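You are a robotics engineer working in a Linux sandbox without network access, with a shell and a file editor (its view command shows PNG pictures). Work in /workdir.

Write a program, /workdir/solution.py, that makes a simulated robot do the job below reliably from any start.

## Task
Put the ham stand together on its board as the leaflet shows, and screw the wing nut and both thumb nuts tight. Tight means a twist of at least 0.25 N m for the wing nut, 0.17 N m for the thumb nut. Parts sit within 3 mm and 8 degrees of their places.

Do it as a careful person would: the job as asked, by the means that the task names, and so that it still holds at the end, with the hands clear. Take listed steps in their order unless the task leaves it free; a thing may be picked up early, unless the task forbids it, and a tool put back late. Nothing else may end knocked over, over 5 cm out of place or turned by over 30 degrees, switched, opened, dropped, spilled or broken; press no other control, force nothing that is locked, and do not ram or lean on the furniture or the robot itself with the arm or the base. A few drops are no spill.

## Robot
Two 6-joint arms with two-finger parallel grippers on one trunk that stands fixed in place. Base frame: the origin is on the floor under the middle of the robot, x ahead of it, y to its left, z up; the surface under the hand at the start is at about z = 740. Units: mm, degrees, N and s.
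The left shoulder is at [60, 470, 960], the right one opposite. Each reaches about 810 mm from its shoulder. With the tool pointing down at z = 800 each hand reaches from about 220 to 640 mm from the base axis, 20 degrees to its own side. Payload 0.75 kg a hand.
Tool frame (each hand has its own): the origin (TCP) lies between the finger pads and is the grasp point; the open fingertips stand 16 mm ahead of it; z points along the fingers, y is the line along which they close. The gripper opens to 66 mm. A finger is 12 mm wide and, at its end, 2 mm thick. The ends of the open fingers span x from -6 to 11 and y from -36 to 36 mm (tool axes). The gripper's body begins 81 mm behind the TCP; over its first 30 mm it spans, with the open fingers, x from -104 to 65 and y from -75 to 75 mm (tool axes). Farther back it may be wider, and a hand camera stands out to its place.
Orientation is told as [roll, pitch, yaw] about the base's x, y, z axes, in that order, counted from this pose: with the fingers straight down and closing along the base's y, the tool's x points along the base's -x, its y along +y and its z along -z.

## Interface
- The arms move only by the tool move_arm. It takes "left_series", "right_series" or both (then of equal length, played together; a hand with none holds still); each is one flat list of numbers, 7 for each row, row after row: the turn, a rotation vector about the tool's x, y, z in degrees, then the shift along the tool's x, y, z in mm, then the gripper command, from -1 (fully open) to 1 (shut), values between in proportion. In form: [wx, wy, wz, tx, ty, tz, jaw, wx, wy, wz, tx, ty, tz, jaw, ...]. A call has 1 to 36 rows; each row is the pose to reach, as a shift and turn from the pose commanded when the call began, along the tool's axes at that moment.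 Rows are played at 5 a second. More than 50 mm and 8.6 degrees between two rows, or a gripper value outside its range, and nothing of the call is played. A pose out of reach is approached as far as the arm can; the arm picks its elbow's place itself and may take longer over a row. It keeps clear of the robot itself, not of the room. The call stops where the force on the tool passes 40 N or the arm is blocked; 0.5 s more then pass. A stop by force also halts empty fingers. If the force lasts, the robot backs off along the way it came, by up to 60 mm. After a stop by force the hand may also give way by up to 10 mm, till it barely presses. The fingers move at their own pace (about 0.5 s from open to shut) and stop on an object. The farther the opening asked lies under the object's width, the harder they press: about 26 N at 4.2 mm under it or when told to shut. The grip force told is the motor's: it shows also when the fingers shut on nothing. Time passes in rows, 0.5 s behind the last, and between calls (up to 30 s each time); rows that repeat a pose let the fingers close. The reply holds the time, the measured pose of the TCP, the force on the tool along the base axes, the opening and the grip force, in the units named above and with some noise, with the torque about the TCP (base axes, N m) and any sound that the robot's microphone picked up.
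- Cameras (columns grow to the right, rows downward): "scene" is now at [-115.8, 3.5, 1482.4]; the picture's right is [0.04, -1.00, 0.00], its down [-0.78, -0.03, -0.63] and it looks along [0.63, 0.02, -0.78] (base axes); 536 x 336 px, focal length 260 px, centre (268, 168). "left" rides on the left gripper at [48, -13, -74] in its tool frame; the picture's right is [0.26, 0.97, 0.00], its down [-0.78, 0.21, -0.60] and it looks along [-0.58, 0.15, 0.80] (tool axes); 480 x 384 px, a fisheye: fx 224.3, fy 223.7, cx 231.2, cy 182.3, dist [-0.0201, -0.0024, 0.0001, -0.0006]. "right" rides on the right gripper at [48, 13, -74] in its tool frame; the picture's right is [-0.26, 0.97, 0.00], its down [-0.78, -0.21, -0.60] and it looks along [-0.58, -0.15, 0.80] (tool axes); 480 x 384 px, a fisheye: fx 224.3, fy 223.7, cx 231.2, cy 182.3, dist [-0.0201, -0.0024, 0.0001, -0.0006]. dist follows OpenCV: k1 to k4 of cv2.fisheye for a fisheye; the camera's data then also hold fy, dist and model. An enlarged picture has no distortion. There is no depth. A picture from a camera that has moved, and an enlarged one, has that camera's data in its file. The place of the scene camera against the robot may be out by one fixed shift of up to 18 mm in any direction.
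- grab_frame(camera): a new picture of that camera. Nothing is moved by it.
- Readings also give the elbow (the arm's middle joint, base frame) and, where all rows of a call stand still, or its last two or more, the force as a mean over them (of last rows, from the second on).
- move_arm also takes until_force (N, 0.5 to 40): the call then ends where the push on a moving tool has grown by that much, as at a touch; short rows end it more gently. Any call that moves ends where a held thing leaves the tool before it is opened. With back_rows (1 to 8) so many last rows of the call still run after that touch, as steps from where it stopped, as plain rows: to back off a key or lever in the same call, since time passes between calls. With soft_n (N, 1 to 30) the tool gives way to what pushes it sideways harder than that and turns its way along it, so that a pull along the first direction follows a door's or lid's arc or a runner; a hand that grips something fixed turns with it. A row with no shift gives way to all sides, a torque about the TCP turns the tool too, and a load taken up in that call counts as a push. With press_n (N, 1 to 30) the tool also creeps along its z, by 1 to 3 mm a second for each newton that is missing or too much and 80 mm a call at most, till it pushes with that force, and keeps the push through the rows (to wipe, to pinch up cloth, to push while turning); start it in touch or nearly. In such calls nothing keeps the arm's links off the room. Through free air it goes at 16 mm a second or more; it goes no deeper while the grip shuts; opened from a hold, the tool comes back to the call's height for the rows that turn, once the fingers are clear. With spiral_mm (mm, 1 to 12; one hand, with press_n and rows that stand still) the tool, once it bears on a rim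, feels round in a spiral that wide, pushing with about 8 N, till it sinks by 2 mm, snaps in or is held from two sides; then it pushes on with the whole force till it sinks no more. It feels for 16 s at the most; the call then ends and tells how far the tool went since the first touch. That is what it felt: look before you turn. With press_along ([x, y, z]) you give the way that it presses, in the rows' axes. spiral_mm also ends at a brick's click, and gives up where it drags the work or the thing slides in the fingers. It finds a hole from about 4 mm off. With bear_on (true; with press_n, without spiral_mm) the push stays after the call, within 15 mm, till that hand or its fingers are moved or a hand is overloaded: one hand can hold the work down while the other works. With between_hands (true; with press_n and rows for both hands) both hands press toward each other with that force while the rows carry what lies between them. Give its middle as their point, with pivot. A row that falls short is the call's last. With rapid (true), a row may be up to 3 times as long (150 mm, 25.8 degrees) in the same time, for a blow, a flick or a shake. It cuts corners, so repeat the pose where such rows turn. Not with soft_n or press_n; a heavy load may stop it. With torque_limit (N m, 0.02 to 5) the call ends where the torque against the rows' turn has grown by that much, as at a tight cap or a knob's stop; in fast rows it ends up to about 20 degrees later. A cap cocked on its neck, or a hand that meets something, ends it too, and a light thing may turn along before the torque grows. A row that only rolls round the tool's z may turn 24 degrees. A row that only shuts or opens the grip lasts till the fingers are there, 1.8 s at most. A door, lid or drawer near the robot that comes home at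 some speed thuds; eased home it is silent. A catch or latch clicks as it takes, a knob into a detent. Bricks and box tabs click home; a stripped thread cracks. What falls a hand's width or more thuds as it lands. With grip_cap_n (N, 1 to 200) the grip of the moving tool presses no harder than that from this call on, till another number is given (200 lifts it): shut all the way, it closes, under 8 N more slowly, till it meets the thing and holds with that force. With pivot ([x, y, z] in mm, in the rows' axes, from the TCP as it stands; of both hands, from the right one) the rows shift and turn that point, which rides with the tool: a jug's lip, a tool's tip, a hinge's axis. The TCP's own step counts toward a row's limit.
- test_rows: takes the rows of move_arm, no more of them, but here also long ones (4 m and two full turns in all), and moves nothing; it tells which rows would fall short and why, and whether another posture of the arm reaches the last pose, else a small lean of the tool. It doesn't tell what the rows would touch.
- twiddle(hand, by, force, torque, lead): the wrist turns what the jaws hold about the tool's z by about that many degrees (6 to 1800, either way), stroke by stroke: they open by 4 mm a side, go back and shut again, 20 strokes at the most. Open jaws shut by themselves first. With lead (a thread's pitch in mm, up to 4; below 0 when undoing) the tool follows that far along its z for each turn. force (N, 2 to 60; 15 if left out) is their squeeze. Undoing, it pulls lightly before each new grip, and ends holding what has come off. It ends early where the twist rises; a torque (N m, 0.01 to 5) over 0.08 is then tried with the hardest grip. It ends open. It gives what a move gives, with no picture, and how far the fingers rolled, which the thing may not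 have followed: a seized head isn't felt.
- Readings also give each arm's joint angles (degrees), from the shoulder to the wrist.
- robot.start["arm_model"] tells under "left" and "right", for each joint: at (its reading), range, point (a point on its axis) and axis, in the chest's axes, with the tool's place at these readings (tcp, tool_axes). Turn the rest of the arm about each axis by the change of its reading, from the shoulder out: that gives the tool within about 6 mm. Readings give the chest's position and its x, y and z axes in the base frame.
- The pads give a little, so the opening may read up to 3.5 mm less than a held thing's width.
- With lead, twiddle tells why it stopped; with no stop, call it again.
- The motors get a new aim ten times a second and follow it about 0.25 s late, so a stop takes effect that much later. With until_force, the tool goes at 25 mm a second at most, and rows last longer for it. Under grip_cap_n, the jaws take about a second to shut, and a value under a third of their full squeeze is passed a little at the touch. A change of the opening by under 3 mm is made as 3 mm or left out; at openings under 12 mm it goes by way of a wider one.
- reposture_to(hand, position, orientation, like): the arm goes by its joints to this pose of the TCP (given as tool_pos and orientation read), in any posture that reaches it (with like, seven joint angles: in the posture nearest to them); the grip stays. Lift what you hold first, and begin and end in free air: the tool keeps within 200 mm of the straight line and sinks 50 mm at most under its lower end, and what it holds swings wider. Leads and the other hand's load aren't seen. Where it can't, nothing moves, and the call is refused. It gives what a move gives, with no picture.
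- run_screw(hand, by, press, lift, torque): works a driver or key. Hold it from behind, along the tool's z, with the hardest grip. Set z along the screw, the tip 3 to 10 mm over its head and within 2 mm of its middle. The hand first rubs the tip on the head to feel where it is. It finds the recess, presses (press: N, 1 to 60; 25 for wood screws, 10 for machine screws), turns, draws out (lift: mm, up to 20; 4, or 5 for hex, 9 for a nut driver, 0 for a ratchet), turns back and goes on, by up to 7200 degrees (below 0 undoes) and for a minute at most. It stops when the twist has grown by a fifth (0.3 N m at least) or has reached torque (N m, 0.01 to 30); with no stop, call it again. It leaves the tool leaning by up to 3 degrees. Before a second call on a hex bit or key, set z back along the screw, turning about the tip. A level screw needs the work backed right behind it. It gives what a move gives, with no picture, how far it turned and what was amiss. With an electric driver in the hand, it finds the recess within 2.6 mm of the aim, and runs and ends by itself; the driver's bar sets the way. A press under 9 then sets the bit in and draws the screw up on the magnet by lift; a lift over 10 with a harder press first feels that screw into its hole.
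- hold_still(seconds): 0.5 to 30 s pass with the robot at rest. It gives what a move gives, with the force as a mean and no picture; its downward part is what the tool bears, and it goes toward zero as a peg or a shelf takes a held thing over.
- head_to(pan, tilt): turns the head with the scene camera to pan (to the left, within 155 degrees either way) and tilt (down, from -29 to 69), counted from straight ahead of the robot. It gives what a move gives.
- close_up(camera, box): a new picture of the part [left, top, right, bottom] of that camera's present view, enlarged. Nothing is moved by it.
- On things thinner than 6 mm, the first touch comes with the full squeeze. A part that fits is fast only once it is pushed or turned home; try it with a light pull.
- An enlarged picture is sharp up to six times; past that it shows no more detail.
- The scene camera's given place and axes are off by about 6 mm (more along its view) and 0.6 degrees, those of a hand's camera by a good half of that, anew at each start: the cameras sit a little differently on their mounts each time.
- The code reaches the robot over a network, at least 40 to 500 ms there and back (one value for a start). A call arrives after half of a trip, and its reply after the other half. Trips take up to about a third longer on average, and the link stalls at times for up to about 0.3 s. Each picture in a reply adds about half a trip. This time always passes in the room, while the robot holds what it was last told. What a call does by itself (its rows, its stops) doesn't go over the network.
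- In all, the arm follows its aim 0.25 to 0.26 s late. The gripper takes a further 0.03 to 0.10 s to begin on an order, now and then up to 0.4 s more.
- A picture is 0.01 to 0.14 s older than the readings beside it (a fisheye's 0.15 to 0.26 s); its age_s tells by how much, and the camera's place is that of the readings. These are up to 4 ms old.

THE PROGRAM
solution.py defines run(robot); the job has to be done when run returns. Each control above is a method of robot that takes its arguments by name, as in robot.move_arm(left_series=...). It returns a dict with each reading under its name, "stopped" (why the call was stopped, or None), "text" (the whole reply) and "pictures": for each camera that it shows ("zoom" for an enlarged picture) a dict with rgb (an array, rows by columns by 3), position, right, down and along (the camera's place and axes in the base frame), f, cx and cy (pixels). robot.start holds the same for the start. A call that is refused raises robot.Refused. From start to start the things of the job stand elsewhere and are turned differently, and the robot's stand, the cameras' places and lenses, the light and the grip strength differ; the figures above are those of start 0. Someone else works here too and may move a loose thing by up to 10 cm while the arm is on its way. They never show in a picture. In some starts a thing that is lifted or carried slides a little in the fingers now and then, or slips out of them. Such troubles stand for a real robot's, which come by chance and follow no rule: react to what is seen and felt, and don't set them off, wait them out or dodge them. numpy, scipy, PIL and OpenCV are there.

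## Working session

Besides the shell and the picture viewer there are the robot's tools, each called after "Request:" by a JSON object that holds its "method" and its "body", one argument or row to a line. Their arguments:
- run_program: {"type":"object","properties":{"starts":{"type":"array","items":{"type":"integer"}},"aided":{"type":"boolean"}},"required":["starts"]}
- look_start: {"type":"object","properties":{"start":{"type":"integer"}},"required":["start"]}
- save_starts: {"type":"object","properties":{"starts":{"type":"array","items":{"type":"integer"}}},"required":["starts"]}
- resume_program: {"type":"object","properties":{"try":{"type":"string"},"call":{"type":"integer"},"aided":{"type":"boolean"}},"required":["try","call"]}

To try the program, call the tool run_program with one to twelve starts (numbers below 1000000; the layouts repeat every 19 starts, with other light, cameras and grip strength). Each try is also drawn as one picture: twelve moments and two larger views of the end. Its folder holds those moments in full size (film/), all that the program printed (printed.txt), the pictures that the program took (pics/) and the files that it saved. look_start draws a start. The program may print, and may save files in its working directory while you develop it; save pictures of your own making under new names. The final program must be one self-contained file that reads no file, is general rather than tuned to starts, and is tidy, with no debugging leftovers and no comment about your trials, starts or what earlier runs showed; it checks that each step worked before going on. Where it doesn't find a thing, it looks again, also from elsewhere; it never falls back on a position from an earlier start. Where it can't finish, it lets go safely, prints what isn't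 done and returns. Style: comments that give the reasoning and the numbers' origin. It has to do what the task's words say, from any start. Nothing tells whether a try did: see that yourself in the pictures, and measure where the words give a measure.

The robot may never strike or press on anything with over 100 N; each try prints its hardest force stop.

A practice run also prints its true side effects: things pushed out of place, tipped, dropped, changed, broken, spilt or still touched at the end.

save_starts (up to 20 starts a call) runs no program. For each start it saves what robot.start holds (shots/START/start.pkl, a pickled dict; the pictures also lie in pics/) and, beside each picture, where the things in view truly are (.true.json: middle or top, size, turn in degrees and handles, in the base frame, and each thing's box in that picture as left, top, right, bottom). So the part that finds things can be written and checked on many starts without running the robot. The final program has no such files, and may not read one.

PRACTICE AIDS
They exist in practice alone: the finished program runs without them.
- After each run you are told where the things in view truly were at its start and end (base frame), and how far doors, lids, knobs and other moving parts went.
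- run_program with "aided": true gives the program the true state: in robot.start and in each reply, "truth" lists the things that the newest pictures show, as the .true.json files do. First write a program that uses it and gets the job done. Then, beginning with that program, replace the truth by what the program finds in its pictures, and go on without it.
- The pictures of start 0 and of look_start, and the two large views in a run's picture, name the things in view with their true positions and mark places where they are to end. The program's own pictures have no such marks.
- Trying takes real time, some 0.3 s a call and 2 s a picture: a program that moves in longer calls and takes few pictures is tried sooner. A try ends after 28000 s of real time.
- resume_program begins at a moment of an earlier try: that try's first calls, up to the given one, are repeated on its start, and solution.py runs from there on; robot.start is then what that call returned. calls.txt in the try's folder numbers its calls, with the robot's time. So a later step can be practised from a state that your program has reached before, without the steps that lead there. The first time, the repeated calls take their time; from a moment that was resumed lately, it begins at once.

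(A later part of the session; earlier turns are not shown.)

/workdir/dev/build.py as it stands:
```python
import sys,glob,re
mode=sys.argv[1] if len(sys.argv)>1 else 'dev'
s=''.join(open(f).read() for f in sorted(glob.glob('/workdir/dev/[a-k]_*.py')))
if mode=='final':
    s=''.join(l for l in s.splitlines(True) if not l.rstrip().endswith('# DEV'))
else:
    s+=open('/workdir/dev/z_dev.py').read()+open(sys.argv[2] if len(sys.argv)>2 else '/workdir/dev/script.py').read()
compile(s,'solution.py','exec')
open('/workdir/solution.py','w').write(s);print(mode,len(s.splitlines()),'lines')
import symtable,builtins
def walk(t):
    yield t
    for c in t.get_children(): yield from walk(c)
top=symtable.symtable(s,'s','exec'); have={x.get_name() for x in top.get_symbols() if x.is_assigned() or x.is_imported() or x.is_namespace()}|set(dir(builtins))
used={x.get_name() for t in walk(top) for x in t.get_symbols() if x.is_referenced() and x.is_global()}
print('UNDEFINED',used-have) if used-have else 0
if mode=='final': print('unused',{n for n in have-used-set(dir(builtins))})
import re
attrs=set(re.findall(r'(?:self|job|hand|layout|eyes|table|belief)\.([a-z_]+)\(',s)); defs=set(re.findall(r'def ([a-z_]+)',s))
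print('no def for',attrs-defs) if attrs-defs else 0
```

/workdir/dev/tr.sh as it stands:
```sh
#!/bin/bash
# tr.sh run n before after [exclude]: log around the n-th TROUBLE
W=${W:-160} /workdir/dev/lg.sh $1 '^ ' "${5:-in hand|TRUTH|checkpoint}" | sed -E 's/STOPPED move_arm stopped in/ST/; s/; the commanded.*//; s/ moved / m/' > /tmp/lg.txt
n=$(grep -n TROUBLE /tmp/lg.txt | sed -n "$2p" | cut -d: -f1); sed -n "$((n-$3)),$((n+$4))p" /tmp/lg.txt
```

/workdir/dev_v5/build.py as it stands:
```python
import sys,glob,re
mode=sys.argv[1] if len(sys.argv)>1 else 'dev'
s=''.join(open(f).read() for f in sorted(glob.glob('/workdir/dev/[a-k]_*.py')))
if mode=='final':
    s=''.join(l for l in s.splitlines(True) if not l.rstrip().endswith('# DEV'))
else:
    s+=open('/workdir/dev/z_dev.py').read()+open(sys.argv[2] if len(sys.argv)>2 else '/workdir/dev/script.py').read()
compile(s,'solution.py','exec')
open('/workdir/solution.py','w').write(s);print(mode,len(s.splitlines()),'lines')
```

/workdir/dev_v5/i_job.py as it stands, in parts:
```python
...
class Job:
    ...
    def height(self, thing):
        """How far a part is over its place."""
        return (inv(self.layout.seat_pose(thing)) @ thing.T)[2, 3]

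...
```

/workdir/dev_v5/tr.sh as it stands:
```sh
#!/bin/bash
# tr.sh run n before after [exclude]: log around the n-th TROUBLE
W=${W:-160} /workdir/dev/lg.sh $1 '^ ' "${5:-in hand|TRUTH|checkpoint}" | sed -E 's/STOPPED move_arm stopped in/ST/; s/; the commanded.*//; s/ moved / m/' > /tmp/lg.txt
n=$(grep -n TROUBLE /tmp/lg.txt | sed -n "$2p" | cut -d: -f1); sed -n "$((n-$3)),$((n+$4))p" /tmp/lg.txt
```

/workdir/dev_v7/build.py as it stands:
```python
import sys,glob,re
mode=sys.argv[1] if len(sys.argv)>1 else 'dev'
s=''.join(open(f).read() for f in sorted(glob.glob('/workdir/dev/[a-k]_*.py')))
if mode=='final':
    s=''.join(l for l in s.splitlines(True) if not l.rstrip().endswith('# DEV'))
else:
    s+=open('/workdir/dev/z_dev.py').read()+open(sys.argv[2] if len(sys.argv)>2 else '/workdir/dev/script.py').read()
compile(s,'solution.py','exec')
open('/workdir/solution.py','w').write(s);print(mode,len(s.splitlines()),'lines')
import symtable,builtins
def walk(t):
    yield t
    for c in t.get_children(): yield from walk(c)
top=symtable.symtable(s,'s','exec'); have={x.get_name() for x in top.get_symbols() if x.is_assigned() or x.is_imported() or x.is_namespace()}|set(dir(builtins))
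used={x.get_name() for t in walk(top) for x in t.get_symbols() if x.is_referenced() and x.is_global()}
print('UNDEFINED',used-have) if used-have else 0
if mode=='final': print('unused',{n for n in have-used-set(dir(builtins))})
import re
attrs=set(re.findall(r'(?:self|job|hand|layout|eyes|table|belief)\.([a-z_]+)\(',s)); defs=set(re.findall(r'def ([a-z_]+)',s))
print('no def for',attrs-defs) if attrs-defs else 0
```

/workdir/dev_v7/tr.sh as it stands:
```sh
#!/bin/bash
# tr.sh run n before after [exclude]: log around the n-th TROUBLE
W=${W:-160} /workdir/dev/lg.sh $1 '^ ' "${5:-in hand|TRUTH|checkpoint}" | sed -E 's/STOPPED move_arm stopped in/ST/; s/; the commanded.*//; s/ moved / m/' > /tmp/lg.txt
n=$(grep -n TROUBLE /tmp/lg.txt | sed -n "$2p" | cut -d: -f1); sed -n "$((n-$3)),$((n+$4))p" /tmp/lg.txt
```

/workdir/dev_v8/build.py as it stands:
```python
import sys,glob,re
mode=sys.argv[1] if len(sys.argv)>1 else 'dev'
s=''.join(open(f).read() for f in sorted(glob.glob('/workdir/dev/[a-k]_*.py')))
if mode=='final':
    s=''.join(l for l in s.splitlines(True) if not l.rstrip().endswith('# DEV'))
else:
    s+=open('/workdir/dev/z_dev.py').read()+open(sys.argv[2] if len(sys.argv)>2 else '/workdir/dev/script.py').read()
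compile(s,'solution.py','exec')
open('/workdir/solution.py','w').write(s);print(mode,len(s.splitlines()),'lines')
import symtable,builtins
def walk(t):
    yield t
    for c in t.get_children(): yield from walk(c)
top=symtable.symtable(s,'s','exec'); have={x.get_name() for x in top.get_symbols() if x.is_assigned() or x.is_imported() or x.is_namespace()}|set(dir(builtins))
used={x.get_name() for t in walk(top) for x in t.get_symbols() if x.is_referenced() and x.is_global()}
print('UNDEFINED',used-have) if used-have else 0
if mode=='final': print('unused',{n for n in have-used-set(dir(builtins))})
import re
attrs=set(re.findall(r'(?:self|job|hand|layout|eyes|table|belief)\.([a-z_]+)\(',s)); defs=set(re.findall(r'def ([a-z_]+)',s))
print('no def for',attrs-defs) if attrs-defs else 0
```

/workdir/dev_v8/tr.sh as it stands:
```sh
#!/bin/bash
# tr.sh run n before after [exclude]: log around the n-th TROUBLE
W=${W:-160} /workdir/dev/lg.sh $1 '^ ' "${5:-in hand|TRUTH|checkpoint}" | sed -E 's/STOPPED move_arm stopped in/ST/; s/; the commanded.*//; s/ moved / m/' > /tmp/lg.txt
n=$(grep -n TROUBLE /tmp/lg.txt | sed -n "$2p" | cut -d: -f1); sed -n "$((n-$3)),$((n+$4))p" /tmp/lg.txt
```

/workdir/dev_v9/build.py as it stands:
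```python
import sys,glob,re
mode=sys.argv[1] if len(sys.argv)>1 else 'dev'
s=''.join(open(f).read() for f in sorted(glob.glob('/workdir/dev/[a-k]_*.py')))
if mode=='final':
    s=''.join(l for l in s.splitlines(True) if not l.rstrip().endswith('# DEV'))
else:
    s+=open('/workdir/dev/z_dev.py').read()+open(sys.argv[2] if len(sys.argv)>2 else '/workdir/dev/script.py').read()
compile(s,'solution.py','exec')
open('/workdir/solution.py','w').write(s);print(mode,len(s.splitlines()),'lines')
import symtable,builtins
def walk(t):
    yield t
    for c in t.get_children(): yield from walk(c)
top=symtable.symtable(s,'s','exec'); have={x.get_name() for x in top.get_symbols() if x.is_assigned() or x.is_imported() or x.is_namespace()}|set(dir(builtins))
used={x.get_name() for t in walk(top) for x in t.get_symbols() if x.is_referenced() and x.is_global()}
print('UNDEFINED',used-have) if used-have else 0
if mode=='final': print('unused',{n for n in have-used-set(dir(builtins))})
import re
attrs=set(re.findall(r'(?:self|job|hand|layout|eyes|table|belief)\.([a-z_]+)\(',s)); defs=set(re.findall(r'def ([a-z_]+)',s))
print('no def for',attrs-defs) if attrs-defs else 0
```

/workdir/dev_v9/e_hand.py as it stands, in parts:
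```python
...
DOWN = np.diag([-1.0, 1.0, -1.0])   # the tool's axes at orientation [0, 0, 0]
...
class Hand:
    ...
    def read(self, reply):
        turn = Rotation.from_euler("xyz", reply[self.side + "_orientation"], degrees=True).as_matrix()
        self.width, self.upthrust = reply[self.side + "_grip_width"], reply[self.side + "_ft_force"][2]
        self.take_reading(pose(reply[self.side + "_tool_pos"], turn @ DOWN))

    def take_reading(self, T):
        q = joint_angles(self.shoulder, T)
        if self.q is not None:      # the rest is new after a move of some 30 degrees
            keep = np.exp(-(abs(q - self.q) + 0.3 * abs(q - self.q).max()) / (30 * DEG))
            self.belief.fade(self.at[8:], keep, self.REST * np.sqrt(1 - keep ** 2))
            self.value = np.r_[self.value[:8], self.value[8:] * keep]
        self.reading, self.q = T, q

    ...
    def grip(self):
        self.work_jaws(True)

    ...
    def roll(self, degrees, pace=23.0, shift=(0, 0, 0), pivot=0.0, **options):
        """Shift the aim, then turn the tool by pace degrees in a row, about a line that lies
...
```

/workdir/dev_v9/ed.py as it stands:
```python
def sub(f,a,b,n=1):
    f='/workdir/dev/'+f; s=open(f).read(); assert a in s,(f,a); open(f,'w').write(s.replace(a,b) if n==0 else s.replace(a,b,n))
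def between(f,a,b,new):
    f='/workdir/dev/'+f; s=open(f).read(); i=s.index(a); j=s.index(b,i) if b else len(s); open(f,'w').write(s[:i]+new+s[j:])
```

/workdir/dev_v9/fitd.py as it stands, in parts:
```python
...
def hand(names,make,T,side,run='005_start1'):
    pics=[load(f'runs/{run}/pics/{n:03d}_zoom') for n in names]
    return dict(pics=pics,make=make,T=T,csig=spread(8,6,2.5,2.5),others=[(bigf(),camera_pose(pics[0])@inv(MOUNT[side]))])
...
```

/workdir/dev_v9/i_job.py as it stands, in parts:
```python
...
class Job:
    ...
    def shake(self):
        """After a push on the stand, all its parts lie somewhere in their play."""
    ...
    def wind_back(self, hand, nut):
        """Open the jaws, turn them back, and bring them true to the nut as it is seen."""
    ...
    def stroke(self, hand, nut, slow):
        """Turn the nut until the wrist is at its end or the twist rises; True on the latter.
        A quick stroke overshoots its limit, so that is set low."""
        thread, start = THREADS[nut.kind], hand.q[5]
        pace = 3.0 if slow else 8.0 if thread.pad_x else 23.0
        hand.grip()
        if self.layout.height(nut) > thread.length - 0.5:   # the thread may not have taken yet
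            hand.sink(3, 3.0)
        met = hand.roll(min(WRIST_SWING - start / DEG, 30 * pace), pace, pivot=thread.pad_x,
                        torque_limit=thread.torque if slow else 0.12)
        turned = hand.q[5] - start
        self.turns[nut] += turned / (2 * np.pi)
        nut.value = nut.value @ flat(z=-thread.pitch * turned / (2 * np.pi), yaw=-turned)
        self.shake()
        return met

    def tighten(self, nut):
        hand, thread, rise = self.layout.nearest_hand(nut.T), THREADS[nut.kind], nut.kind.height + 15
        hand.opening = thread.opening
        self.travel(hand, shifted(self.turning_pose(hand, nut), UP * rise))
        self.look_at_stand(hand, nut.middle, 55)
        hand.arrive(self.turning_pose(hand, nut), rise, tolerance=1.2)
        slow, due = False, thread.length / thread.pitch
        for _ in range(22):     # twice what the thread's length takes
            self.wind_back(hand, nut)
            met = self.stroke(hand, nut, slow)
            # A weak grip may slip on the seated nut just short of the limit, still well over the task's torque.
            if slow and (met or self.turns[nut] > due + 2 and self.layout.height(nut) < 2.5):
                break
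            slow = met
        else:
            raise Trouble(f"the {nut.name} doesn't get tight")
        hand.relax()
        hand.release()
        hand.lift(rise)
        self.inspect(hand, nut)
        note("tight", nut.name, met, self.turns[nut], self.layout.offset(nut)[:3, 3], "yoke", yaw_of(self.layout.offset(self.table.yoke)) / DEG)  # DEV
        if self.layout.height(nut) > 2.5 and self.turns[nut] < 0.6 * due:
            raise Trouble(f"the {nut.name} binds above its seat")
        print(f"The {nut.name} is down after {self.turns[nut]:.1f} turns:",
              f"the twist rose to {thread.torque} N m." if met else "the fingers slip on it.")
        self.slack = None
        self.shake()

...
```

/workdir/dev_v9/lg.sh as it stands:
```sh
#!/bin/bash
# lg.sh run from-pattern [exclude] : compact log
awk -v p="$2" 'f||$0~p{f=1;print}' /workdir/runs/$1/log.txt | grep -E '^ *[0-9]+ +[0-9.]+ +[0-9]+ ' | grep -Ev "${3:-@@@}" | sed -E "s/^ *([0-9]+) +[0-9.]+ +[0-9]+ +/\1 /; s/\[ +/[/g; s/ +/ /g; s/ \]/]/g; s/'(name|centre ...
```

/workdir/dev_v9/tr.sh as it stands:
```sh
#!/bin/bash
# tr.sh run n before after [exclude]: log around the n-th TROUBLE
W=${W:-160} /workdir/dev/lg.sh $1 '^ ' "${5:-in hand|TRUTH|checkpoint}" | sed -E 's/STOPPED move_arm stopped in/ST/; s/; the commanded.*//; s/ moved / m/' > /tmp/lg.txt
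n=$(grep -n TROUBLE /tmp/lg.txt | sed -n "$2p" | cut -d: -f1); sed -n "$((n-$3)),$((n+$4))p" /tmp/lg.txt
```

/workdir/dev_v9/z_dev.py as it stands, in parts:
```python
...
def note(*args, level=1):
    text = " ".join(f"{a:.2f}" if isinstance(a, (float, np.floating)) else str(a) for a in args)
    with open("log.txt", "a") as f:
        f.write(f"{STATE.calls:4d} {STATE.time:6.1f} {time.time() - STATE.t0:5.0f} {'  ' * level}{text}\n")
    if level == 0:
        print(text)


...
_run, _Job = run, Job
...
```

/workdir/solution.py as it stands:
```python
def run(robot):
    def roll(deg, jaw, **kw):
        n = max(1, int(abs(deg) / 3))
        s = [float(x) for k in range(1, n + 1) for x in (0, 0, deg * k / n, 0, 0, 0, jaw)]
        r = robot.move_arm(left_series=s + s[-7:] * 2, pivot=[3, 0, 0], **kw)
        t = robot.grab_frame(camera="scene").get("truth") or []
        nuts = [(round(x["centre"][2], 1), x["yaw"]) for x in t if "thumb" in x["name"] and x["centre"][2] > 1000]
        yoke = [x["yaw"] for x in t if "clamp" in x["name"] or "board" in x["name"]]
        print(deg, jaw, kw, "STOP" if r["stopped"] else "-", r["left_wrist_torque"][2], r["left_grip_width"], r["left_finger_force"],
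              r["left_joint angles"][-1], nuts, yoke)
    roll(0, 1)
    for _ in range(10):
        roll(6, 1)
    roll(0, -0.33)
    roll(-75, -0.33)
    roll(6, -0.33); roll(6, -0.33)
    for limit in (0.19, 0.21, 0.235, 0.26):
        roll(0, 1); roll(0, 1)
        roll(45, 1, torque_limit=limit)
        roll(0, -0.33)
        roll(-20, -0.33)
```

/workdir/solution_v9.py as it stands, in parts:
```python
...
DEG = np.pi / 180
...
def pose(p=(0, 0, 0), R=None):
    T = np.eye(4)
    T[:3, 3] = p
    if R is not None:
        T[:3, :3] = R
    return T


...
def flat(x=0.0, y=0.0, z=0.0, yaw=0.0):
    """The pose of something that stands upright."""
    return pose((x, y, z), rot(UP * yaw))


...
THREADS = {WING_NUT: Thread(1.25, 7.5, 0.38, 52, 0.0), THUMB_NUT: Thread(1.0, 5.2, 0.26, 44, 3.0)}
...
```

```bash
cd /workdir; cp solution_v9.py solution.py; cd dev; python3 - <<'EOF'
from ed import *
sub('e_hand.py','''        self.take_reading(pose(reply[self.side + "_tool_pos"], turn @ DOWN))
''','''        self.take_reading(pose(reply[self.side + "_tool_pos"], turn @ DOWN))
        self.twist = -self.reading[:3, 2] @ reply[self.side + "_wrist_torque"]     # against a forward roll
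''')
sub('i_job.py','''        turned = hand.q[5] - start
        self.turns[nut] += turned / (2 * np.pi)
        nut.value = nut.value @ flat(z=-thread.pitch * turned / (2 * np.pi), yaw=-turned)
        self.shake()
        return met
''','''        self.count_turn(nut, hand.q[5] - start)
        return met

    def count_turn(self, nut, angle):
        self.turns[nut] += angle / (2 * np.pi)
        nut.value = nut.value @ flat(z=-THREADS[nut.kind].pitch * angle / (2 * np.pi), yaw=-angle)
        self.shake()

    def gauge(self, hand, nut):
        """Turn the nut in small steps, and return the most twist that it took. A weak grip rides over
        the facets of a seated nut, one each 45 degrees, too briefly for a stop on torque."""
        thread, twists = THREADS[nut.kind], [0.0]
        self.wind_back(hand, nut)
        hand.roll(4, 3.0)
        friction, start = hand.twist, hand.q[5]     # what the wrist reads with open jaws
        hand.grip()
        while max(twists) < thread.torque and hand.q[5] - start < 60 * DEG and len(twists) < 25:
            hand.roll(3, 3.0, pivot=thread.pad_x)
            twists.append(hand.twist - friction)
        note("gauge", nut.name, friction, np.array(twists), hand.width)  # DEV
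        self.count_turn(nut, hand.q[5] - start)
        return max(twists)
''')
sub('i_job.py','''        while max(twists) < thread.torque and hand.q[5] - start < 60 * DEG and len(twists) < 25:
''','''        while max(twists) < thread.torque and len(twists) <= 20:
''')
sub('i_job.py','''            # A weak grip may slip on the seated nut just short of the limit, still well over the task's torque.
            if slow and (met or self.turns[nut] > due + 2 and self.layout.height(nut) < 2.5):
                break
            slow = met
''','''            if slow:
                twist = thread.torque if met else self.gauge(hand, nut)
                if twist > 0.8 * thread.torque:     # a fifth over the task's torque
                    break
            slow = met
''')
sub('i_job.py','''        print(f"The {nut.name} is down after {self.turns[nut]:.1f} turns:",
              f"the twist rose to {thread.torque} N m." if met else "the fingers slip on it.")
''','''        print(f"The {nut.name} is down after {self.turns[nut]:.1f} turns, and took a twist of {twist:.2f} N m.")
''')
EOF
sed -n '/def stroke/,/def square_up/p' i_job.py; cat script.py; cat s_fall2.py | head -20
```

```text
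    def stroke(self, hand, nut, slow):
        """Turn the nut until the wrist is at its end or the twist rises; True on the latter.
        A quick stroke overshoots its limit, so that is set low."""
        thread, start = THREADS[nut.kind], hand.q[5]
        pace = 3.0 if slow else 8.0 if thread.pad_x else 23.0
        hand.grip()
        if self.layout.height(nut) > thread.length - 0.5:   # the thread may not have taken yet
            hand.sink(3, 3.0)
        met = hand.roll(min(WRIST_SWING - start / DEG, 30 * pace), pace, pivot=thread.pad_x,
                        torque_limit=thread.torque if slow else 0.12)
        self.count_turn(nut, hand.q[5] - start)
        return met

    def count_turn(self, nut, angle):
        self.turns[nut] += angle / (2 * np.pi)
        nut.value = nut.value @ flat(z=-THREADS[nut.kind].pitch * angle / (2 * np.pi), yaw=-angle)
        self.shake()

    def gauge(self, hand, nut):
        """Turn the nut in small steps, and return the most twist that it took. A weak grip rides over
        the facets of a seated nut, one each 45 degrees, too briefly for a stop on torque."""
        thread, twists = THREADS[nut.kind], [0.0]
        self.wind_back(hand, nut)
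        hand.roll(4, 3.0)
        friction, start = hand.twist, hand.q[5]     # what the wrist reads with open jaws
        hand.grip()
        while max(twists) < thread.torque and len(twists) <= 20:
            hand.roll(3, 3.0, pivot=thread.pad_x)
            twists.append(hand.twist - friction)
        note("gauge", nut.name, friction, np.array(twists), hand.width)  # DEV
        self.count_turn(nut, hand.q[5] - start)
        return max(twists)

    def tighten(self, nut):
        hand, thread, rise = self.layout.nearest_hand(nut.T), THREADS[nut.kind], nut.kind.height + 15
        hand.opening = thread.opening
        self.travel(hand, shifted(self.turning_pose(hand, nut), UP * rise))
        self.look_at_stand(hand, nut.middle, 55)
        hand.arrive(self.turning_pose(hand, nut), rise, tolerance=1.2)
        slow, due = False, thread.length / thread.pitch
        for _ in range(22):     # twice what the thread's length takes
            self.wind_back(hand, nut)
            met = self.stroke(hand, nut, slow)
            if slow:
                twist = thread.torque if met else self.gauge(hand, nut)
                if twist > 0.8 * thread.torque:     # a fifth over the task's torque
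                    break
            slow = met
        else:
            raise Trouble(f"the {nut.name} doesn't get tight")
        hand.relax()
        hand.release()
        hand.lift(rise)
        self.inspect(hand, nut)
        note("tight", nut.name, met, self.turns[nut], self.layout.offset(nut)[:3, 3], "yoke", yaw_of(self.layout.offset(self.table.yoke)) / DEG)  # DEV
        if self.layout.height(nut) > 2.5 and self.turns[nut] < 0.6 * due:
            raise Trouble(f"the {nut.name} binds above its seat")
        print(f"The {nut.name} is down after {self.turns[nut]:.1f} turns, and took a twist of {twist:.2f} N m.")
        self.slack = None
        self.shake()

    def square_up(self):


def script(robot):
    _run(robot)


def true_of(job, thing):
    ts = [t for t in job.robot.grab_frame(camera="scene").get("truth") or [] if thing.name in t["name"] and "tray" not in t["name"]]
    t = min(ts, key=lambda t: norm(thing.T[:3, 3] - t["centre"]), default=None)
    return ([round(x) for x in t["centre"]], t.get("yaw"), t.get("tilt")) if t else None


def drop(job, thing, tilt, rng, rise):
    L = job.layout
    hand = L.nearest_hand(thing.T)
    tr = L.plan_grip(hand, thing, thing.T)
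    job.fetch(thing, tr)
    T = shifted(thing.T, np.r_[rng.normal(0, 9, 2), rng.uniform(*rise)]) @ pose(R=rot(np.radians(tilt)))
    hand.glide(T @ inv(thing.value), 8.0)
    hand.release()
    hand.glide(hand.T @ pose(UP * -30), 8.0)
    hand.held = None
    job.lose(thing)
    return True
```

```bash
cd /workdir/dev; cat > s_gauge.py <<'EOF'


_stroke = Job.stroke


def stroke(self, hand, nut, slow):
    if slow and nut is self.table.nuts[0]:
        return False
    met = _stroke(self, hand, nut, slow)
    if slow and met:
        note("after stop", nut.name, self.gauge(hand, nut), level=0)
    return met


def script(robot):
    Job.stroke = stroke
    _run(robot)
EOF
python3 build.py dev s_gauge.py
```

```text
dev 2779 lines
```

Request:
{"method": "run_program", "body": {
  "starts": [137,127,128,129,130,132],
  "aided": true
}}

```text
start 137: the program ran to its end; ended at 1653 s after 873 calls; force stops 0; side effects: none; picture: runs/041_start137/film.png
truly, at the start (base frame, mm): ham stand board middle [467.0, 96.0, 844.0], turned -94.0 degrees; hip cradle middle [548.0, -285.0, 759.0], turned 89.0 degrees; drip dish middle [463.0, 385.0, 756.0], turned -90.0 degrees; dark upright middle [468.0, 530.0, 822.0], turned -90.0 degrees; stand arm middle [368.0, 470.0, 756.0], turned -90.0 degrees; hoof yoke middle [430.0, -196.0, 800.0], turned -92.0 degrees; clamp bar middle [374.0, -252.0, 752.0], turned -174.0 degrees; wing nut middle [425.0, 453.0, 756.0], turned 156.0 degrees; thumb nut middle [420.0, -319.0, 752.0], turned 22.0 degrees; thumb nut middle [337.0, -357.0, 752.0], turned -92.0 degrees; yoke tray middle [402.0, -270.0, 753.0], turned -92.0 degrees; upright tray middle [418.0, 460.0, 746.0], turned -90.0 degrees;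 ham stand leaflet middle [731.0, 13.0, 873.0], turned -102.0 degrees
truly, at the end (base frame, mm): ham stand board middle [310.0, 93.0, 844.0], turned -89.0 degrees; hip cradle middle [313.0, -56.0, 789.0], turned 91.0 degrees; drip dish middle [311.0, 103.0, 780.0], turned 121.0 degrees; dark upright middle [308.0, 258.0, 846.0], turned 91.0 degrees; stand arm middle [308.0, 243.0, 920.0], turned -90.0 degrees; hoof yoke middle [309.0, 173.0, 964.0], turned -91.0 degrees; clamp bar middle [308.0, 174.0, 998.0], turned 0.0 degrees; wing nut middle [307.0, 258.0, 940.0], turned -126.0 degrees; thumb nut middle [345.0, 173.0, 1010.0], turned 127.0 degrees; thumb nut middle [273.0, 174.0, 1010.0], turned -118.0 degrees; upright tray middle [418.0, 460.0, 746.0], turned -90.0 degrees
truly, parts that move: right hall console drawer slides from 0 (shut) to 125 (open) mm: 0 at the start, 0 to 0 on the way, 0 at the end
after stop wing nut 0.41
The wing nut is down after 6.0 turns, and took a twist of 0.38 N m.
The thumb nut is down after 5.9 turns, and took a twist of 0.34 N m.
after stop thumb nut 0.34
The thumb nut is down after 5.8 turns, and took a twist of 0.26 N m.
The ham stand is put together and its nuts are tight.
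end 873 calls 1649.00 s 3279 real

start 127: the program ran to its end; ended at 1769 s after 866 calls; force stops 0; side effects: none; picture: runs/041_start127/film.png
truly, at the start (base frame, mm): ham stand board middle [463.0, -48.0, 844.0], turned -90.0 degrees; hip cradle middle [466.0, -448.0, 765.0], turned 13.0 degrees; drip dish middle [463.0, 235.0, 756.0], turned -90.0 degrees; dark upright middle [468.0, 380.0, 822.0], turned -90.0 degrees; stand arm middle [375.0, 300.0, 756.0], turned 89.0 degrees; hoof yoke middle [449.0, -357.0, 800.0], turned -91.0 degrees; clamp bar middle [364.0, -427.0, 752.0], turned -63.0 degrees; wing nut middle [446.0, 291.0, 756.0], turned -165.0 degrees; thumb nut middle [275.0, -298.0, 746.0], turned 142.0 degrees; thumb nut middle [359.0, -520.0, 752.0], turned -91.0 degrees; upright tray middle [418.0, 310.0, 746.0], turned -90.0 degrees; yoke tray middle [423.0, -431.0, 753.0], turned -91.0 degrees
truly, at the end (base frame, mm): ham stand board middle [288.0, -36.0, 844.0], turned -90.0 degrees; hip cradle middle [288.0, -185.0, 789.0], turned -90.0 degrees; drip dish middle [288.0, -26.0, 780.0], turned 121.0 degrees; dark upright middle [288.0, 129.0, 846.0], turned 90.0 degrees; stand arm middle [288.0, 114.0, 920.0], turned -90.0 degrees; hoof yoke middle [288.0, 44.0, 964.0], turned 88.0 degrees; clamp bar middle [287.0, 44.0, 998.0], turned -1.0 degrees; wing nut middle [288.0, 129.0, 940.0], turned -141.0 degrees; thumb nut middle [252.0, 45.0, 1010.0], turned -179.0 degrees; thumb nut middle [324.0, 43.0, 1010.0], turned 124.0 degrees; bundle of envelopes middle [260.0, 800.0, 807.0], turned 80.0 degrees; snake plant middle [490.0, 830.0, 1050.0], turned 0.0 degrees; yoke tray middle [422.0, -432.0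, 753.0], turned -91.0 degrees; right hall console drawer middle [346.0, 770.0, 712.0], slid to 0.0 (shut 0.0, open 125.0)
truly, parts that move: right hall console drawer slides from 0 (shut) to 125 (open) mm: 0 at the start, 0 to 0 on the way, 0 at the end
after stop wing nut 0.44
The wing nut is down after 5.7 turns, and took a twist of 0.38 N m.
The thumb nut is down after 5.6 turns, and took a twist of 0.42 N m.
after stop thumb nut 0.34
The thumb nut is down after 5.6 turns, and took a twist of 0.26 N m.
Not done: the upright doesn't show in its place
end 866 calls 1762.80 s 3329 real

start 128: the program ran to its end; ended at 1677 s after 940 calls; force stops 0; side effects: none; picture: runs/041_start128/film.png
truly, at the start (base frame, mm): ham stand board middle [433.0, -58.0, 844.0], turned 78.0 degrees; hip cradle middle [556.0, -454.0, 759.0], turned -80.0 degrees; drip dish middle [463.0, 235.0, 756.0], turned -90.0 degrees; dark upright middle [447.0, 394.0, 822.0], turned -146.0 degrees; stand arm middle [368.0, 320.0, 756.0], turned -90.0 degrees; hoof yoke middle [427.0, -351.0, 800.0], turned -91.0 degrees; clamp bar middle [334.0, -375.0, 752.0], turned -91.0 degrees; wing nut middle [468.0, 305.0, 756.0], turned -90.0 degrees; thumb nut middle [391.0, -485.0, 752.0], turned 35.0 degrees; thumb nut middle [339.0, -515.0, 752.0], turned -91.0 degrees; yoke tray middle [402.0, -426.0, 753.0], turned -91.0 degrees; upright tray middle [418.0, 310.0, 746.0], turned -90.0 degrees; ham stand leaflet middle [738.0, -60.0, 873.0], turned -90.0 degrees
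truly, at the end (base frame, mm): ham stand board middle [429.0, -46.0, 844.0], turned 52.0 degrees; hip cradle middle [524.0, 72.0, 789.0], turned 52.0 degrees; drip dish middle [424.0, -55.0, 780.0], turned 142.0 degrees; dark upright middle [327.0, -176.0, 846.0], turned -129.0 degrees; stand arm middle [337.0, -163.0, 920.0], turned 52.0 degrees; hoof yoke middle [380.0, -108.0, 964.0], turned 50.0 degrees; clamp bar middle [380.0, -108.0, 998.0], turned -39.0 degrees; wing nut middle [327.0, -175.0, 940.0], turned 142.0 degrees; thumb nut middle [407.0, -131.0, 1010.0], turned -169.0 degrees; thumb nut middle [352.0, -85.0, 1010.0], turned 174.0 degrees; bundle of envelopes middle [260.0, 800.0, 807.0], turned 80.0 degrees; yoke tray middle [401.0, -426.0, 753.0], turned -91.0 degrees; snake plant middle [490.0, 830.0, 1050.0], turned 0.0 degrees; trinket dish middle [50.0, 820.0, 812.0], turned 0.0 degrees
truly, parts that move: right hall console drawer slides from 0 (shut) to 125 (open) mm: 0 at the start, 0 to 0 on the way, 0 at the end
after stop wing nut 0.43
The wing nut is down after 5.8 turns, and took a twist of 0.38 N m.
The thumb nut is down after 5.7 turns, and took a twist of 0.29 N m.
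after stop thumb nut 0.41
The thumb nut is down after 5.7 turns, and took a twist of 0.26 N m.
The ham stand is put together and its nuts are tight.
end 940 calls 1673.20 s 3213 real

start 129: the program ran to its end; ended at 2063 s after 1008 calls; force stops 0; side effects: none; picture: runs/041_start129/film.png
truly, at the start (base frame, mm): ham stand board middle [504.0, 35.0, 844.0], turned -95.0 degrees; hip cradle middle [515.0, -353.0, 765.0], turned -57.0 degrees; drip dish middle [504.0, 337.0, 756.0], turned -88.0 degrees; dark upright middle [504.0, 482.0, 822.0], turned -88.0 degrees; stand arm middle [406.0, 419.0, 756.0], turned -88.0 degrees; hoof yoke middle [493.0, -255.0, 800.0], turned -90.0 degrees; clamp bar middle [326.0, -335.0, 746.0], turned -77.0 degrees; wing nut middle [493.0, 409.0, 756.0], turned -34.0 degrees; thumb nut middle [388.0, -228.0, 752.0], turned -148.0 degrees; thumb nut middle [459.0, -464.0, 746.0], turned -175.0 degrees; yoke tray middle [468.0, -330.0, 753.0], turned -90.0 degrees; upright tray middle [456.0, 411.0, 746.0], turned -88.0 degrees
truly, at the end (base frame, mm): ham stand board middle [358.0, 46.0, 844.0], turned -86.0 degrees; hip cradle middle [370.0, -103.0, 789.0], turned 94.0 degrees; drip dish middle [358.0, 55.0, 780.0], turned 34.0 degrees; dark upright middle [346.0, 211.0, 846.0], turned 95.0 degrees; stand arm middle [347.0, 196.0, 920.0], turned -85.0 degrees; hoof yoke middle [352.0, 126.0, 964.0], turned -88.0 degrees; clamp bar middle [351.0, 127.0, 998.0], turned -178.0 degrees; wing nut middle [345.0, 211.0, 940.0], turned 54.0 degrees; thumb nut middle [388.0, 128.0, 1010.0], turned -132.0 degrees; thumb nut middle [316.0, 125.0, 1010.0], turned -62.0 degrees; upright tray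 middle [456.0, 411.0, 746.0], turned -88.0 degrees
truly, parts that move: right hall console drawer slides from 0 (shut) to 125 (open) mm: 0 at the start, 0 to 0 on the way, 0 at the end
after stop wing nut 0.41
The wing nut is down after 5.8 turns, and took a twist of 0.38 N m.
Trouble: the yoke isn't in the hand as it should be
Trouble: the yoke isn't in the hand as it should be
The thumb nut is down after 5.6 turns, and took a twist of 0.35 N m.
after stop thumb nut 0.27
The thumb nut is down after 5.6 turns, and took a twist of 0.26 N m.
The ham stand is put together and its nuts are tight.
end 1008 calls 2057.90 s 3829 real

start 130: the program ran to its end; ended at 1946 s after 922 calls; force stops 0; side effects: none; picture: runs/041_start130/film.png
truly, at the start (base frame, mm): ham stand board middle [511.0, -8.0, 844.0], turned -87.0 degrees; hip cradle middle [501.0, -427.0, 765.0], turned -89.0 degrees; drip dish middle [500.0, 352.0, 756.0], turned -21.0 degrees; dark upright middle [518.0, 430.0, 822.0], turned -90.0 degrees; stand arm middle [418.0, 370.0, 756.0], turned -90.0 degrees; hoof yoke middle [489.0, -302.0, 800.0], turned -89.0 degrees; clamp bar middle [316.0, -266.0, 746.0], turned -108.0 degrees; wing nut middle [583.0, 388.0, 750.0], turned -84.0 degrees; thumb nut middle [405.0, -469.0, 752.0], turned -89.0 degrees; upright tray middle [468.0, 360.0, 746.0], turned -90.0 degrees; yoke tray middle [466.0, -378.0, 753.0], turned -89.0 degrees
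truly, at the end (base frame, mm): ham stand board middle [363.0, 13.0, 844.0], turned -91.0 degrees; hip cradle middle [360.0, -137.0, 789.0], turned -90.0 degrees; drip dish middle [364.0, 23.0, 780.0], turned -113.0 degrees; dark upright middle [365.0, 177.0, 846.0], turned 89.0 degrees; stand arm middle [365.0, 163.0, 920.0], turned -91.0 degrees; hoof yoke middle [364.0, 93.0, 964.0], turned -93.0 degrees; clamp bar middle [365.0, 93.0, 998.0], turned -2.0 degrees; wing nut middle [365.0, 178.0, 940.0], turned 50.0 degrees; thumb nut middle [328.0, 95.0, 1010.0], turned -171.0 degrees; thumb nut middle [400.0, 91.0, 1010.0], turned 5.0 degrees; bundle of envelopes middle [310.0, 850.0, 807.0], turned 80.0 degrees
truly, parts that move: front door knob turns from 0 (shut) to 55 (open) degrees: -0 at the start, -0 to -0 on the way, -0 at the end; right hall console drawer slides from 0 (shut) to 125 (open) mm: 0 at the start, 0 to 0 on the way, 0 at the end
after stop wing nut 0.40
The wing nut is down after 5.7 turns, and took a twist of 0.38 N m.
The thumb nut is down after 5.7 turns, and took a twist of 0.29 N m.
The thumb nut is down after 5.9 turns, and took a twist of 0.27 N m.
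The ham stand is put together and its nuts are tight.
end 922 calls 1940.10 s 3548 real

start 132: the program ran to its end; ended at 1927 s after 934 calls; force stops 0; side effects: none; picture: runs/041_start132/film.png
truly, at the start (base frame, mm): ham stand board middle [413.0, 86.0, 844.0], turned -95.0 degrees; hip cradle middle [399.0, -319.0, 765.0], turned 80.0 degrees; drip dish middle [390.0, 375.0, 756.0], turned -157.0 degrees; dark upright middle [394.0, 537.0, 822.0], turned 86.0 degrees; stand arm middle [318.0, 470.0, 756.0], turned -90.0 degrees; hoof yoke middle [387.0, -226.0, 800.0], turned -95.0 degrees; clamp bar middle [292.0, -242.0, 752.0], turned -95.0 degrees; wing nut middle [454.0, 415.0, 756.0], turned 103.0 degrees; thumb nut middle [270.0, -324.0, 752.0], turned 161.0 degrees; thumb nut middle [285.0, -382.0, 752.0], turned -95.0 degrees; upright tray middle [368.0, 460.0, 746.0], turned -90.0 degrees; yoke tray middle [355.0, -298.0, 753.0], turned -95.0 degrees; ham stand leaflet middle [684.0, 14.0, 873.0], turned -78.0 degrees
truly, at the end (base frame, mm): ham stand board middle [309.0, 73.0, 844.0], turned -91.0 degrees; hip cradle middle [307.0, -76.0, 789.0], turned 90.0 degrees; drip dish middle [310.0, 84.0, 780.0], turned 114.0 degrees; dark upright middle [310.0, 237.0, 846.0], turned -91.0 degrees; stand arm middle [310.0, 223.0, 920.0], turned -91.0 degrees; hoof yoke middle [308.0, 153.0, 964.0], turned -93.0 degrees; clamp bar middle [308.0, 153.0, 998.0], turned 179.0 degrees; wing nut middle [310.0, 238.0, 940.0], turned -130.0 degrees; thumb nut middle [344.0, 151.0, 1010.0], turned -42.0 degrees; thumb nut middle [272.0, 154.0, 1010.0], turned -17.0 degrees; upright tray middle [368.0, 460.0, 746.0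], turned -90.0 degrees
truly, parts that move: right hall console drawer slides from 0 (shut) to 125 (open) mm: 0 at the start, 0 to 0 on the way, 0 at the end
after stop wing nut 0.46
The wing nut is down after 5.8 turns, and took a twist of 0.38 N m.
The thumb nut is down after 5.7 turns, and took a twist of 0.31 N m.
after stop thumb nut 0.38
The thumb nut is down after 5.7 turns, and took a twist of 0.26 N m.
The ham stand is put together and its nuts are tight.
end 934 calls 1921.70 s 3581 real
```

```bash
cd /workdir; python3 dev/build.py final; grep -h gauge runs/041_*/log.txt | sed -E 's/ +/ /g' | cut -c1-170; tail -32 runs/041_start127/log.txt | sed -E 's/ +/ /g' | cut -c1-190
```

```text
final 2571 lines
unused {'points_on_box', 'run'}
 376 672.0 1220 gauge wing nut 0.08 [0. 0.28 0.44] 15.10
 677 1375.1 2441 gauge thumb nut 0.08 [0. 0.23 0.25 0.42] 22.40
 826 1693.4 3221 gauge thumb nut 0.07 [0. 0.34] 23.70
 521 906.6 1561 gauge wing nut 0.10 [0. 0.35 0.43] 16.20
 770 1354.4 2414 gauge thumb nut 0.12 [ 0. -0.02 0.08 0.06 -0.1 0. -0.01 0.02 0.29] 22.20
 916 1641.9 3143 gauge thumb nut 0.11 [0. 0.41] 22.80
 407 735.0 1323 gauge wing nut 0.06 [ 0. -0.04 0.15 0.24 0.33 0.41] 15.10
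 826 1678.6 3073 gauge thumb nut 0.06 [0. 0.25 0.35] 22.10
 969 1990.6 3732 gauge thumb nut 0.10 [ 0. 0.1 0.01 -0.02 -0.03 0.18 0.27] 22.10
 410 770.1 1335 gauge wing nut 0.09 [0. 0.16 0.27 0.4 ] 15.50
 745 1565.3 2680 gauge thumb nut 0.08 [0. 0.29] 22.50
 885 1875.9 3449 gauge thumb nut 0.15 [ 0. 0.07 0.11 0.11 0.06 0.06 0.04 0.04 -0.02 0.04 0.01 0.1 0.16 0.27] 22.50
 424 727.7 1320 gauge wing nut 0.07 [0. 0.22 0.3 0.38 0.46] 15.10
 767 1565.2 2812 gauge thumb nut 0.08 [0. 0.21 0.31] 22.30
 909 1885.1 3521 gauge thumb nut 0.09 [ 0. -0.01 0.02 -0.03 0.01 0.13 0.38] 22.30
 379 595.0 1138 gauge wing nut 0.06 [ 0. -0.02 0.04 0.14 0.18 0.29 0.41] 15.60
 705 1321.2 2417 gauge thumb nut 0.09 [ 0. 0.02 0.01 0.02 -0. 0.19 0.24 0.34] 22.80
 838 1602.7 3190 gauge thumb nut 0.06 [0. 0.18 0.17 0.11 0.06 0.05 0.03 0.04 0.06 0.12 0.22 0.34] 22.80
 858 1754.5 3311 TRUTH hip cradle [149. 0. 49.] 0.00 {'tilt': 0, 'foot_top_z': [770.0, 808.0]}
 858 1754.5 3311 TRUTH drip dish [-10. 0. 40.] 31.00 {'tilt': 0, 'foot_top_z': [770.0, 790.0]}
 858 1754.5 3311 TRUTH dark upright [-165. 0. 106.] 0.00 {'tilt': 0, 'foot_top_z': [770.0, 922.0]}
 858 1754.5 3311 TRUTH stand arm [-150. 0. 180.] 0.00 {'tilt': 0, 'foot_top_z': [910.0, 930.0]}
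 858 1754.5 3311 TRUTH hoof yoke [-80. 0. 224.] -2.00 {'tilt': 0, 'foot_top_z': [912.0, 1016.0]}
 858 1754.5 3311 TRUTH clamp bar [-80. -1. 258.] 89.00 {'tilt': 0, 'foot_top_z': [992.0, 1004.0]}
 858 1754.5 3311 TRUTH wing nut [-165. 0. 200.] -51.00 {'tilt': 0, 'foot_top_z': [930.0, 950.0]}
 858 1754.5 3311 TRUTH thumb nut [-81. -36. 270.] -89.00 {'tilt': 0, 'foot_top_z': [1004.0, 1016.0]}
 858 1754.5 3311 TRUTH thumb nut [-79. 36. 270.] 34.00 {'tilt': 0, 'foot_top_z': [1004.0, 1016.0]}
 858 1754.5 3311 travel left [ 250. 560. 1100.] via 0 18
 861 1762.8 3318 v375 scene 0.80 board:88:0.92 cradle:334:0.77 dish:9:0.84 moved [1.12 0.11]
 861 1762.8 3319 v376 scene 0.81 cradle:334:0.81 moved [0.04 0.08]
 861 1762.8 3319 report cradle 0.81 [-0.53 0.07 0.03] 0.15
 862 1762.8 3320 v377 scene 0.87 board:219:0.93 cradle:46:0.61 dish:210:0.90 upright:33:0.40 arm:63:0.94 yoke:81:0.92 moved [0.22 0.03]
 862 1762.8 3320 v378 scene 0.92 dish:210:0.92 moved [0.06 0.15]
 862 1762.8 3320 report dish 0.92 [0.51 0.81 0.04] 0.39
 863 1762.8 3322 v379 scene 0.80 board:128:0.92 dish:42:0.97 upright:160:0.34 arm:248:0.93 wing nut:100:0.82 yoke:120:0.86 clamp bar:42:0.86 thumb nut:77:0.94 moved [0.09 0.04]
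 863 1762.8 3322 v380 scene 0.34 upright:160:0.34 moved [0.05 0.14]
 863 1762.8 3322 v381 scene 0.57 upright:156:0.57 moved [1.26 3.15]
 863 1762.8 3322 v382 scene 0.58 upright:161:0.58 moved [4.92 2.87]
 863 1762.8 3323 v383 scene 0.55 upright:189:0.55 moved [6.25 2.63]
 863 1762.8 3323 report upright 0.57 [1.17 0.27 0.36] 9.75
 864 1762.8 3325 v384 scene 0.85 board:73:0.89 dish:47:1.00 upright:117:0.59 arm:243:0.92 wing nut:101:0.82 yoke:126:0.86 clamp bar:97:0.80 thumb nut:13:0.97 thumb nut:89:0.93 moved [0.1 0.0
 864 1762.8 3325 v385 scene 0.92 arm:243:0.92 moved [0.04 0.05]
 864 1762.8 3325 report arm 0.92 [0.23 0.37 0.18] 0.32
 865 1762.8 3327 v386 scene 0.88 board:46:0.90 dish:48:1.00 upright:66:0.58 arm:192:0.93 wing nut:85:0.86 yoke:121:0.90 clamp bar:88:0.87 thumb nut:72:0.90 thumb nut:78:0.93 moved [0.17 0.08
 865 1762.8 3327 v387 scene 0.89 yoke:121:0.89 moved [0.05 0.01]
 865 1762.8 3327 report yoke 0.89 [-0.19 0.41 0.16] 1.92
 866 1762.8 3329 v388 scene 0.88 board:39:0.90 upright:18:0.41 arm:210:0.92 wing nut:106:0.82 yoke:137:0.91 clamp bar:107:0.83 thumb nut:89:0.92 thumb nut:94:0.96 moved [0.15 0.07]
 866 1762.8 3329 v389 scene 0.84 clamp bar:107:0.84 moved [0.03 0.15]
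 866 1762.8 3329 report clamp bar 0.84 [-0.92 -0.09 0.03] 0.96
 866 1762.8 3329 end 866 calls 1762.80 s 3329 real
```

```bash
cd /workdir; dev/tr.sh 041_start129 1 34 6 | cut -c1-150; echo ......; dev/tr.sh 041_start129 2 30 3 | cut -c1-150
```

```text
546 arrive right [1.2 1.6 0.5] 0.25 3.60
547 arrive right [-0.6 -0.6 1.5] 0.33 3.10
548 arrive right [0.5 0.1 -0.9] 0.05 2.50
549 v245 right 0.77 yoke:123:0.77 m[0.67 0.28]
549 grasp yoke miss [0.22 -0.4 -1.03] 0.43
550 width 10.10 of 11 32.90
552 v246 right 0.45 yoke:115:0.45 m[3.11 1.76]
552 v247 right 0.86 yoke:109:0.86 m[8.81 6.12]
552 travel right [316. 116. 995.] via 1 18
555 v248 right 0.64 board:12:0.69 arm:38:0.65 wing nut:29:0.61 m[1.52 0.18]
555 v249 right 0.64 board:12:0.69 arm:38:0.65 wing nut:31:0.61 m[1.52 0.25]
555 v250 scene 0.90 board:38:0.92 upright:33:1.00 arm:213:0.92 wing nut:78:0.80 m[1.3 0.49]
555 v251 right+scene 0.19 yoke:110:0.21 yoke:141:0.17 m[0.5 0.31]
555 v252 right+scene 0.32 yoke:103:0.33 yoke:153:0.31 m[10.25 11.67]
555 v253 right+scene 0.34 yoke:90:0.30 yoke:163:0.36 m[9.13 12.32]
555 v254 right+scene 0.27 yoke:130:0.29 yoke:177:0.26 m[13.6 9.08]
555 v255 right+scene 0.40 yoke:62:0.29 yoke:112:0.46 m[24.77 19.13]
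555 v256 right+scene 0.26 yoke:153:0.29 yoke:183:0.24 m[16.53 6.98]
555 v257 right+scene 0.47 yoke:42:0.19 yoke:85:0.61 m[19.77 7.14]
555 v258 right+scene 0.25 yoke:171:0.29 yoke:175:0.21 m[10.9 9.38]
555 v259 right+scene 0.33 yoke:94:0.31 yoke:152:0.33 m[21.81 13.98]
555 v260 right+scene 0.42 yoke:73:0.37 yoke:129:0.45 m[18.02 15.42]
555 v261 right+scene 0.35 yoke:94:0.42 yoke:154:0.30 m[28.44 14.55]
555 v262 right+scene 0.45 yoke:67:0.40 yoke:116:0.47 m[4.22 6.68]
555 v263 right+scene 0.29 yoke:133:0.33 yoke:156:0.26 m[18.02 13.79]
555 v264 right+scene 0.40 yoke:66:0.37 yoke:115:0.42 m[12.39 5.32]
555 v265 right+scene 0.25 yoke:141:0.26 yoke:163:0.24 m[5.24 4.87]
555 v266 right+scene 0.30 yoke:94:0.33 yoke:112:0.27 m[12.78 6.84]
555 v267 right+scene 0.35 yoke:72:0.33 yoke:110:0.36 m[14.89 9.3]
555 v268 right+scene 0.27 yoke:92:0.32 yoke:114:0.26 m[20.38 7.42]
555 v269 right+scene 0.36 yoke:61:0.31 yoke:112:0.39 m[14.18 7.54]
555 v270 right+scene 0.27 yoke:132:0.28 yoke:174:0.26 m[8.13 7.18]
555 v271 right+scene 0.38 yoke:47:0.36 yoke:108:0.39 m[14. 5.62]
555 v272 right+scene 0.25 yoke:133:0.30 yoke:174:0.21 m[12.17 9.64]
555 TROUBLE the yoke isn't in the hand as it should be ['fit', 'enter', 'line_up', 'watch']
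558 travel right [250. -560. 1100.] via 0 18
567 v273 scene 0.87 board:270:0.87 m[0.17 0.23]
568 v274 scene 1.00 tray:66:1.00 m[0.31 0.1]
569 v275 scene 1.00 tray:59:1.00 m[0.1 0.15]
570 v276 scene 0.95 clamp bar:109:0.95 m[0.35 0.04]
571 v277 scene 0.44 thumb nut:9:0.89 m[0.37 0.]
......
572 v279 scene 0.00 m[0. 0.]
572 v280 scene 0.00 m[0. 0.]
573 v281 scene 0.92 board:42:0.89 upright:96:0.98 arm:261:0.93 wing nut:84:0.82 m[0.09 0.15]
573 v282 scene 0.82 wing nut:84:0.82 m[0.03 0.03]
573 travel right [317. 117. 995.] via 0 18
576 v283 right 0.70 board:15:0.73 arm:42:0.75 wing nut:30:0.63 m[0.64 0.22]
576 v284 right 0.71 board:15:0.74 arm:42:0.77 wing nut:30:0.62 m[1.42 0.45]
576 v285 scene 0.91 board:40:0.93 upright:35:1.00 arm:169:0.92 wing nut:84:0.86 m[0.22 0.04]
576 v286 right+scene 0.16 yoke:110:0.17 yoke:151:0.16 m[0.52 0.8]
576 v287 right+scene 0.26 yoke:106:0.22 yoke:166:0.28 m[4.67 2.]
576 v288 right+scene 0.33 yoke:68:0.24 yoke:110:0.40 m[6.16 4.95]
576 v289 right+scene 0.30 yoke:74:0.16 yoke:111:0.41 m[12.77 10.41]
576 v290 right+scene 0.28 yoke:71:0.16 yoke:109:0.36 m[12.69 4.32]
576 v291 right+scene 0.24 yoke:87:0.26 yoke:107:0.25 m[16.85 12.64]
576 v292 right+scene 0.31 yoke:55:0.20 yoke:79:0.39 m[13.87 10.62]
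576 v293 right+scene 0.29 yoke:122:0.34 yoke:96:0.27 m[15.28 18.49]
576 v294 right+scene 0.28 yoke:87:0.25 yoke:140:0.30 m[12.23 6.78]
576 v295 right+scene 0.22 yoke:67:0.29 yoke:135:0.19 m[20.69 12.04]
576 v296 right+scene 0.24 yoke:113:0.27 yoke:147:0.22 m[2.6 2.49]
576 v297 right+scene 0.36 yoke:61:0.26 yoke:102:0.42 m[26.57 20.69]
576 v298 right+scene 0.24 yoke:118:0.26 yoke:132:0.22 m[14.39 13.13]
576 v299 right+scene 0.27 yoke:55:0.20 yoke:91:0.31 m[28.82 12.62]
576 v300 right+scene 0.21 yoke:124:0.24 yoke:149:0.19 m[20.62 8.61]
576 v301 right+scene 0.26 yoke:61:0.16 yoke:121:0.36 m[17.35 11.89]
576 v302 right+scene 0.26 yoke:85:0.18 yoke:124:0.32 m[12.65 9.17]
576 v303 right+scene 0.24 yoke:86:0.25 yoke:155:0.24 m[9.76 8.75]
576 v304 right+scene 0.30 yoke:63:0.14 yoke:82:0.44 m[34.18 15.71]
576 v305 right+scene 0.24 yoke:95:0.22 yoke:137:0.26 m[12.79 7.57]
576 v306 right+scene 0.26 yoke:59:0.32 yoke:61:0.26 m[9.08 7.19]
576 v307 right+scene 0.19 yoke:129:0.23 yoke:160:0.16 m[9.94 8.41]
576 TROUBLE the yoke isn't in the hand as it should be ['fit', 'enter', 'line_up', 'watch']
579 travel right [250. -560. 1100.] via 0 18
588 v308 scene 0.87 board:270:0.87 m[0.13 0.17]
589 v309 scene 1.00 tray:66:1.00 m[0.21 0.06]
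```

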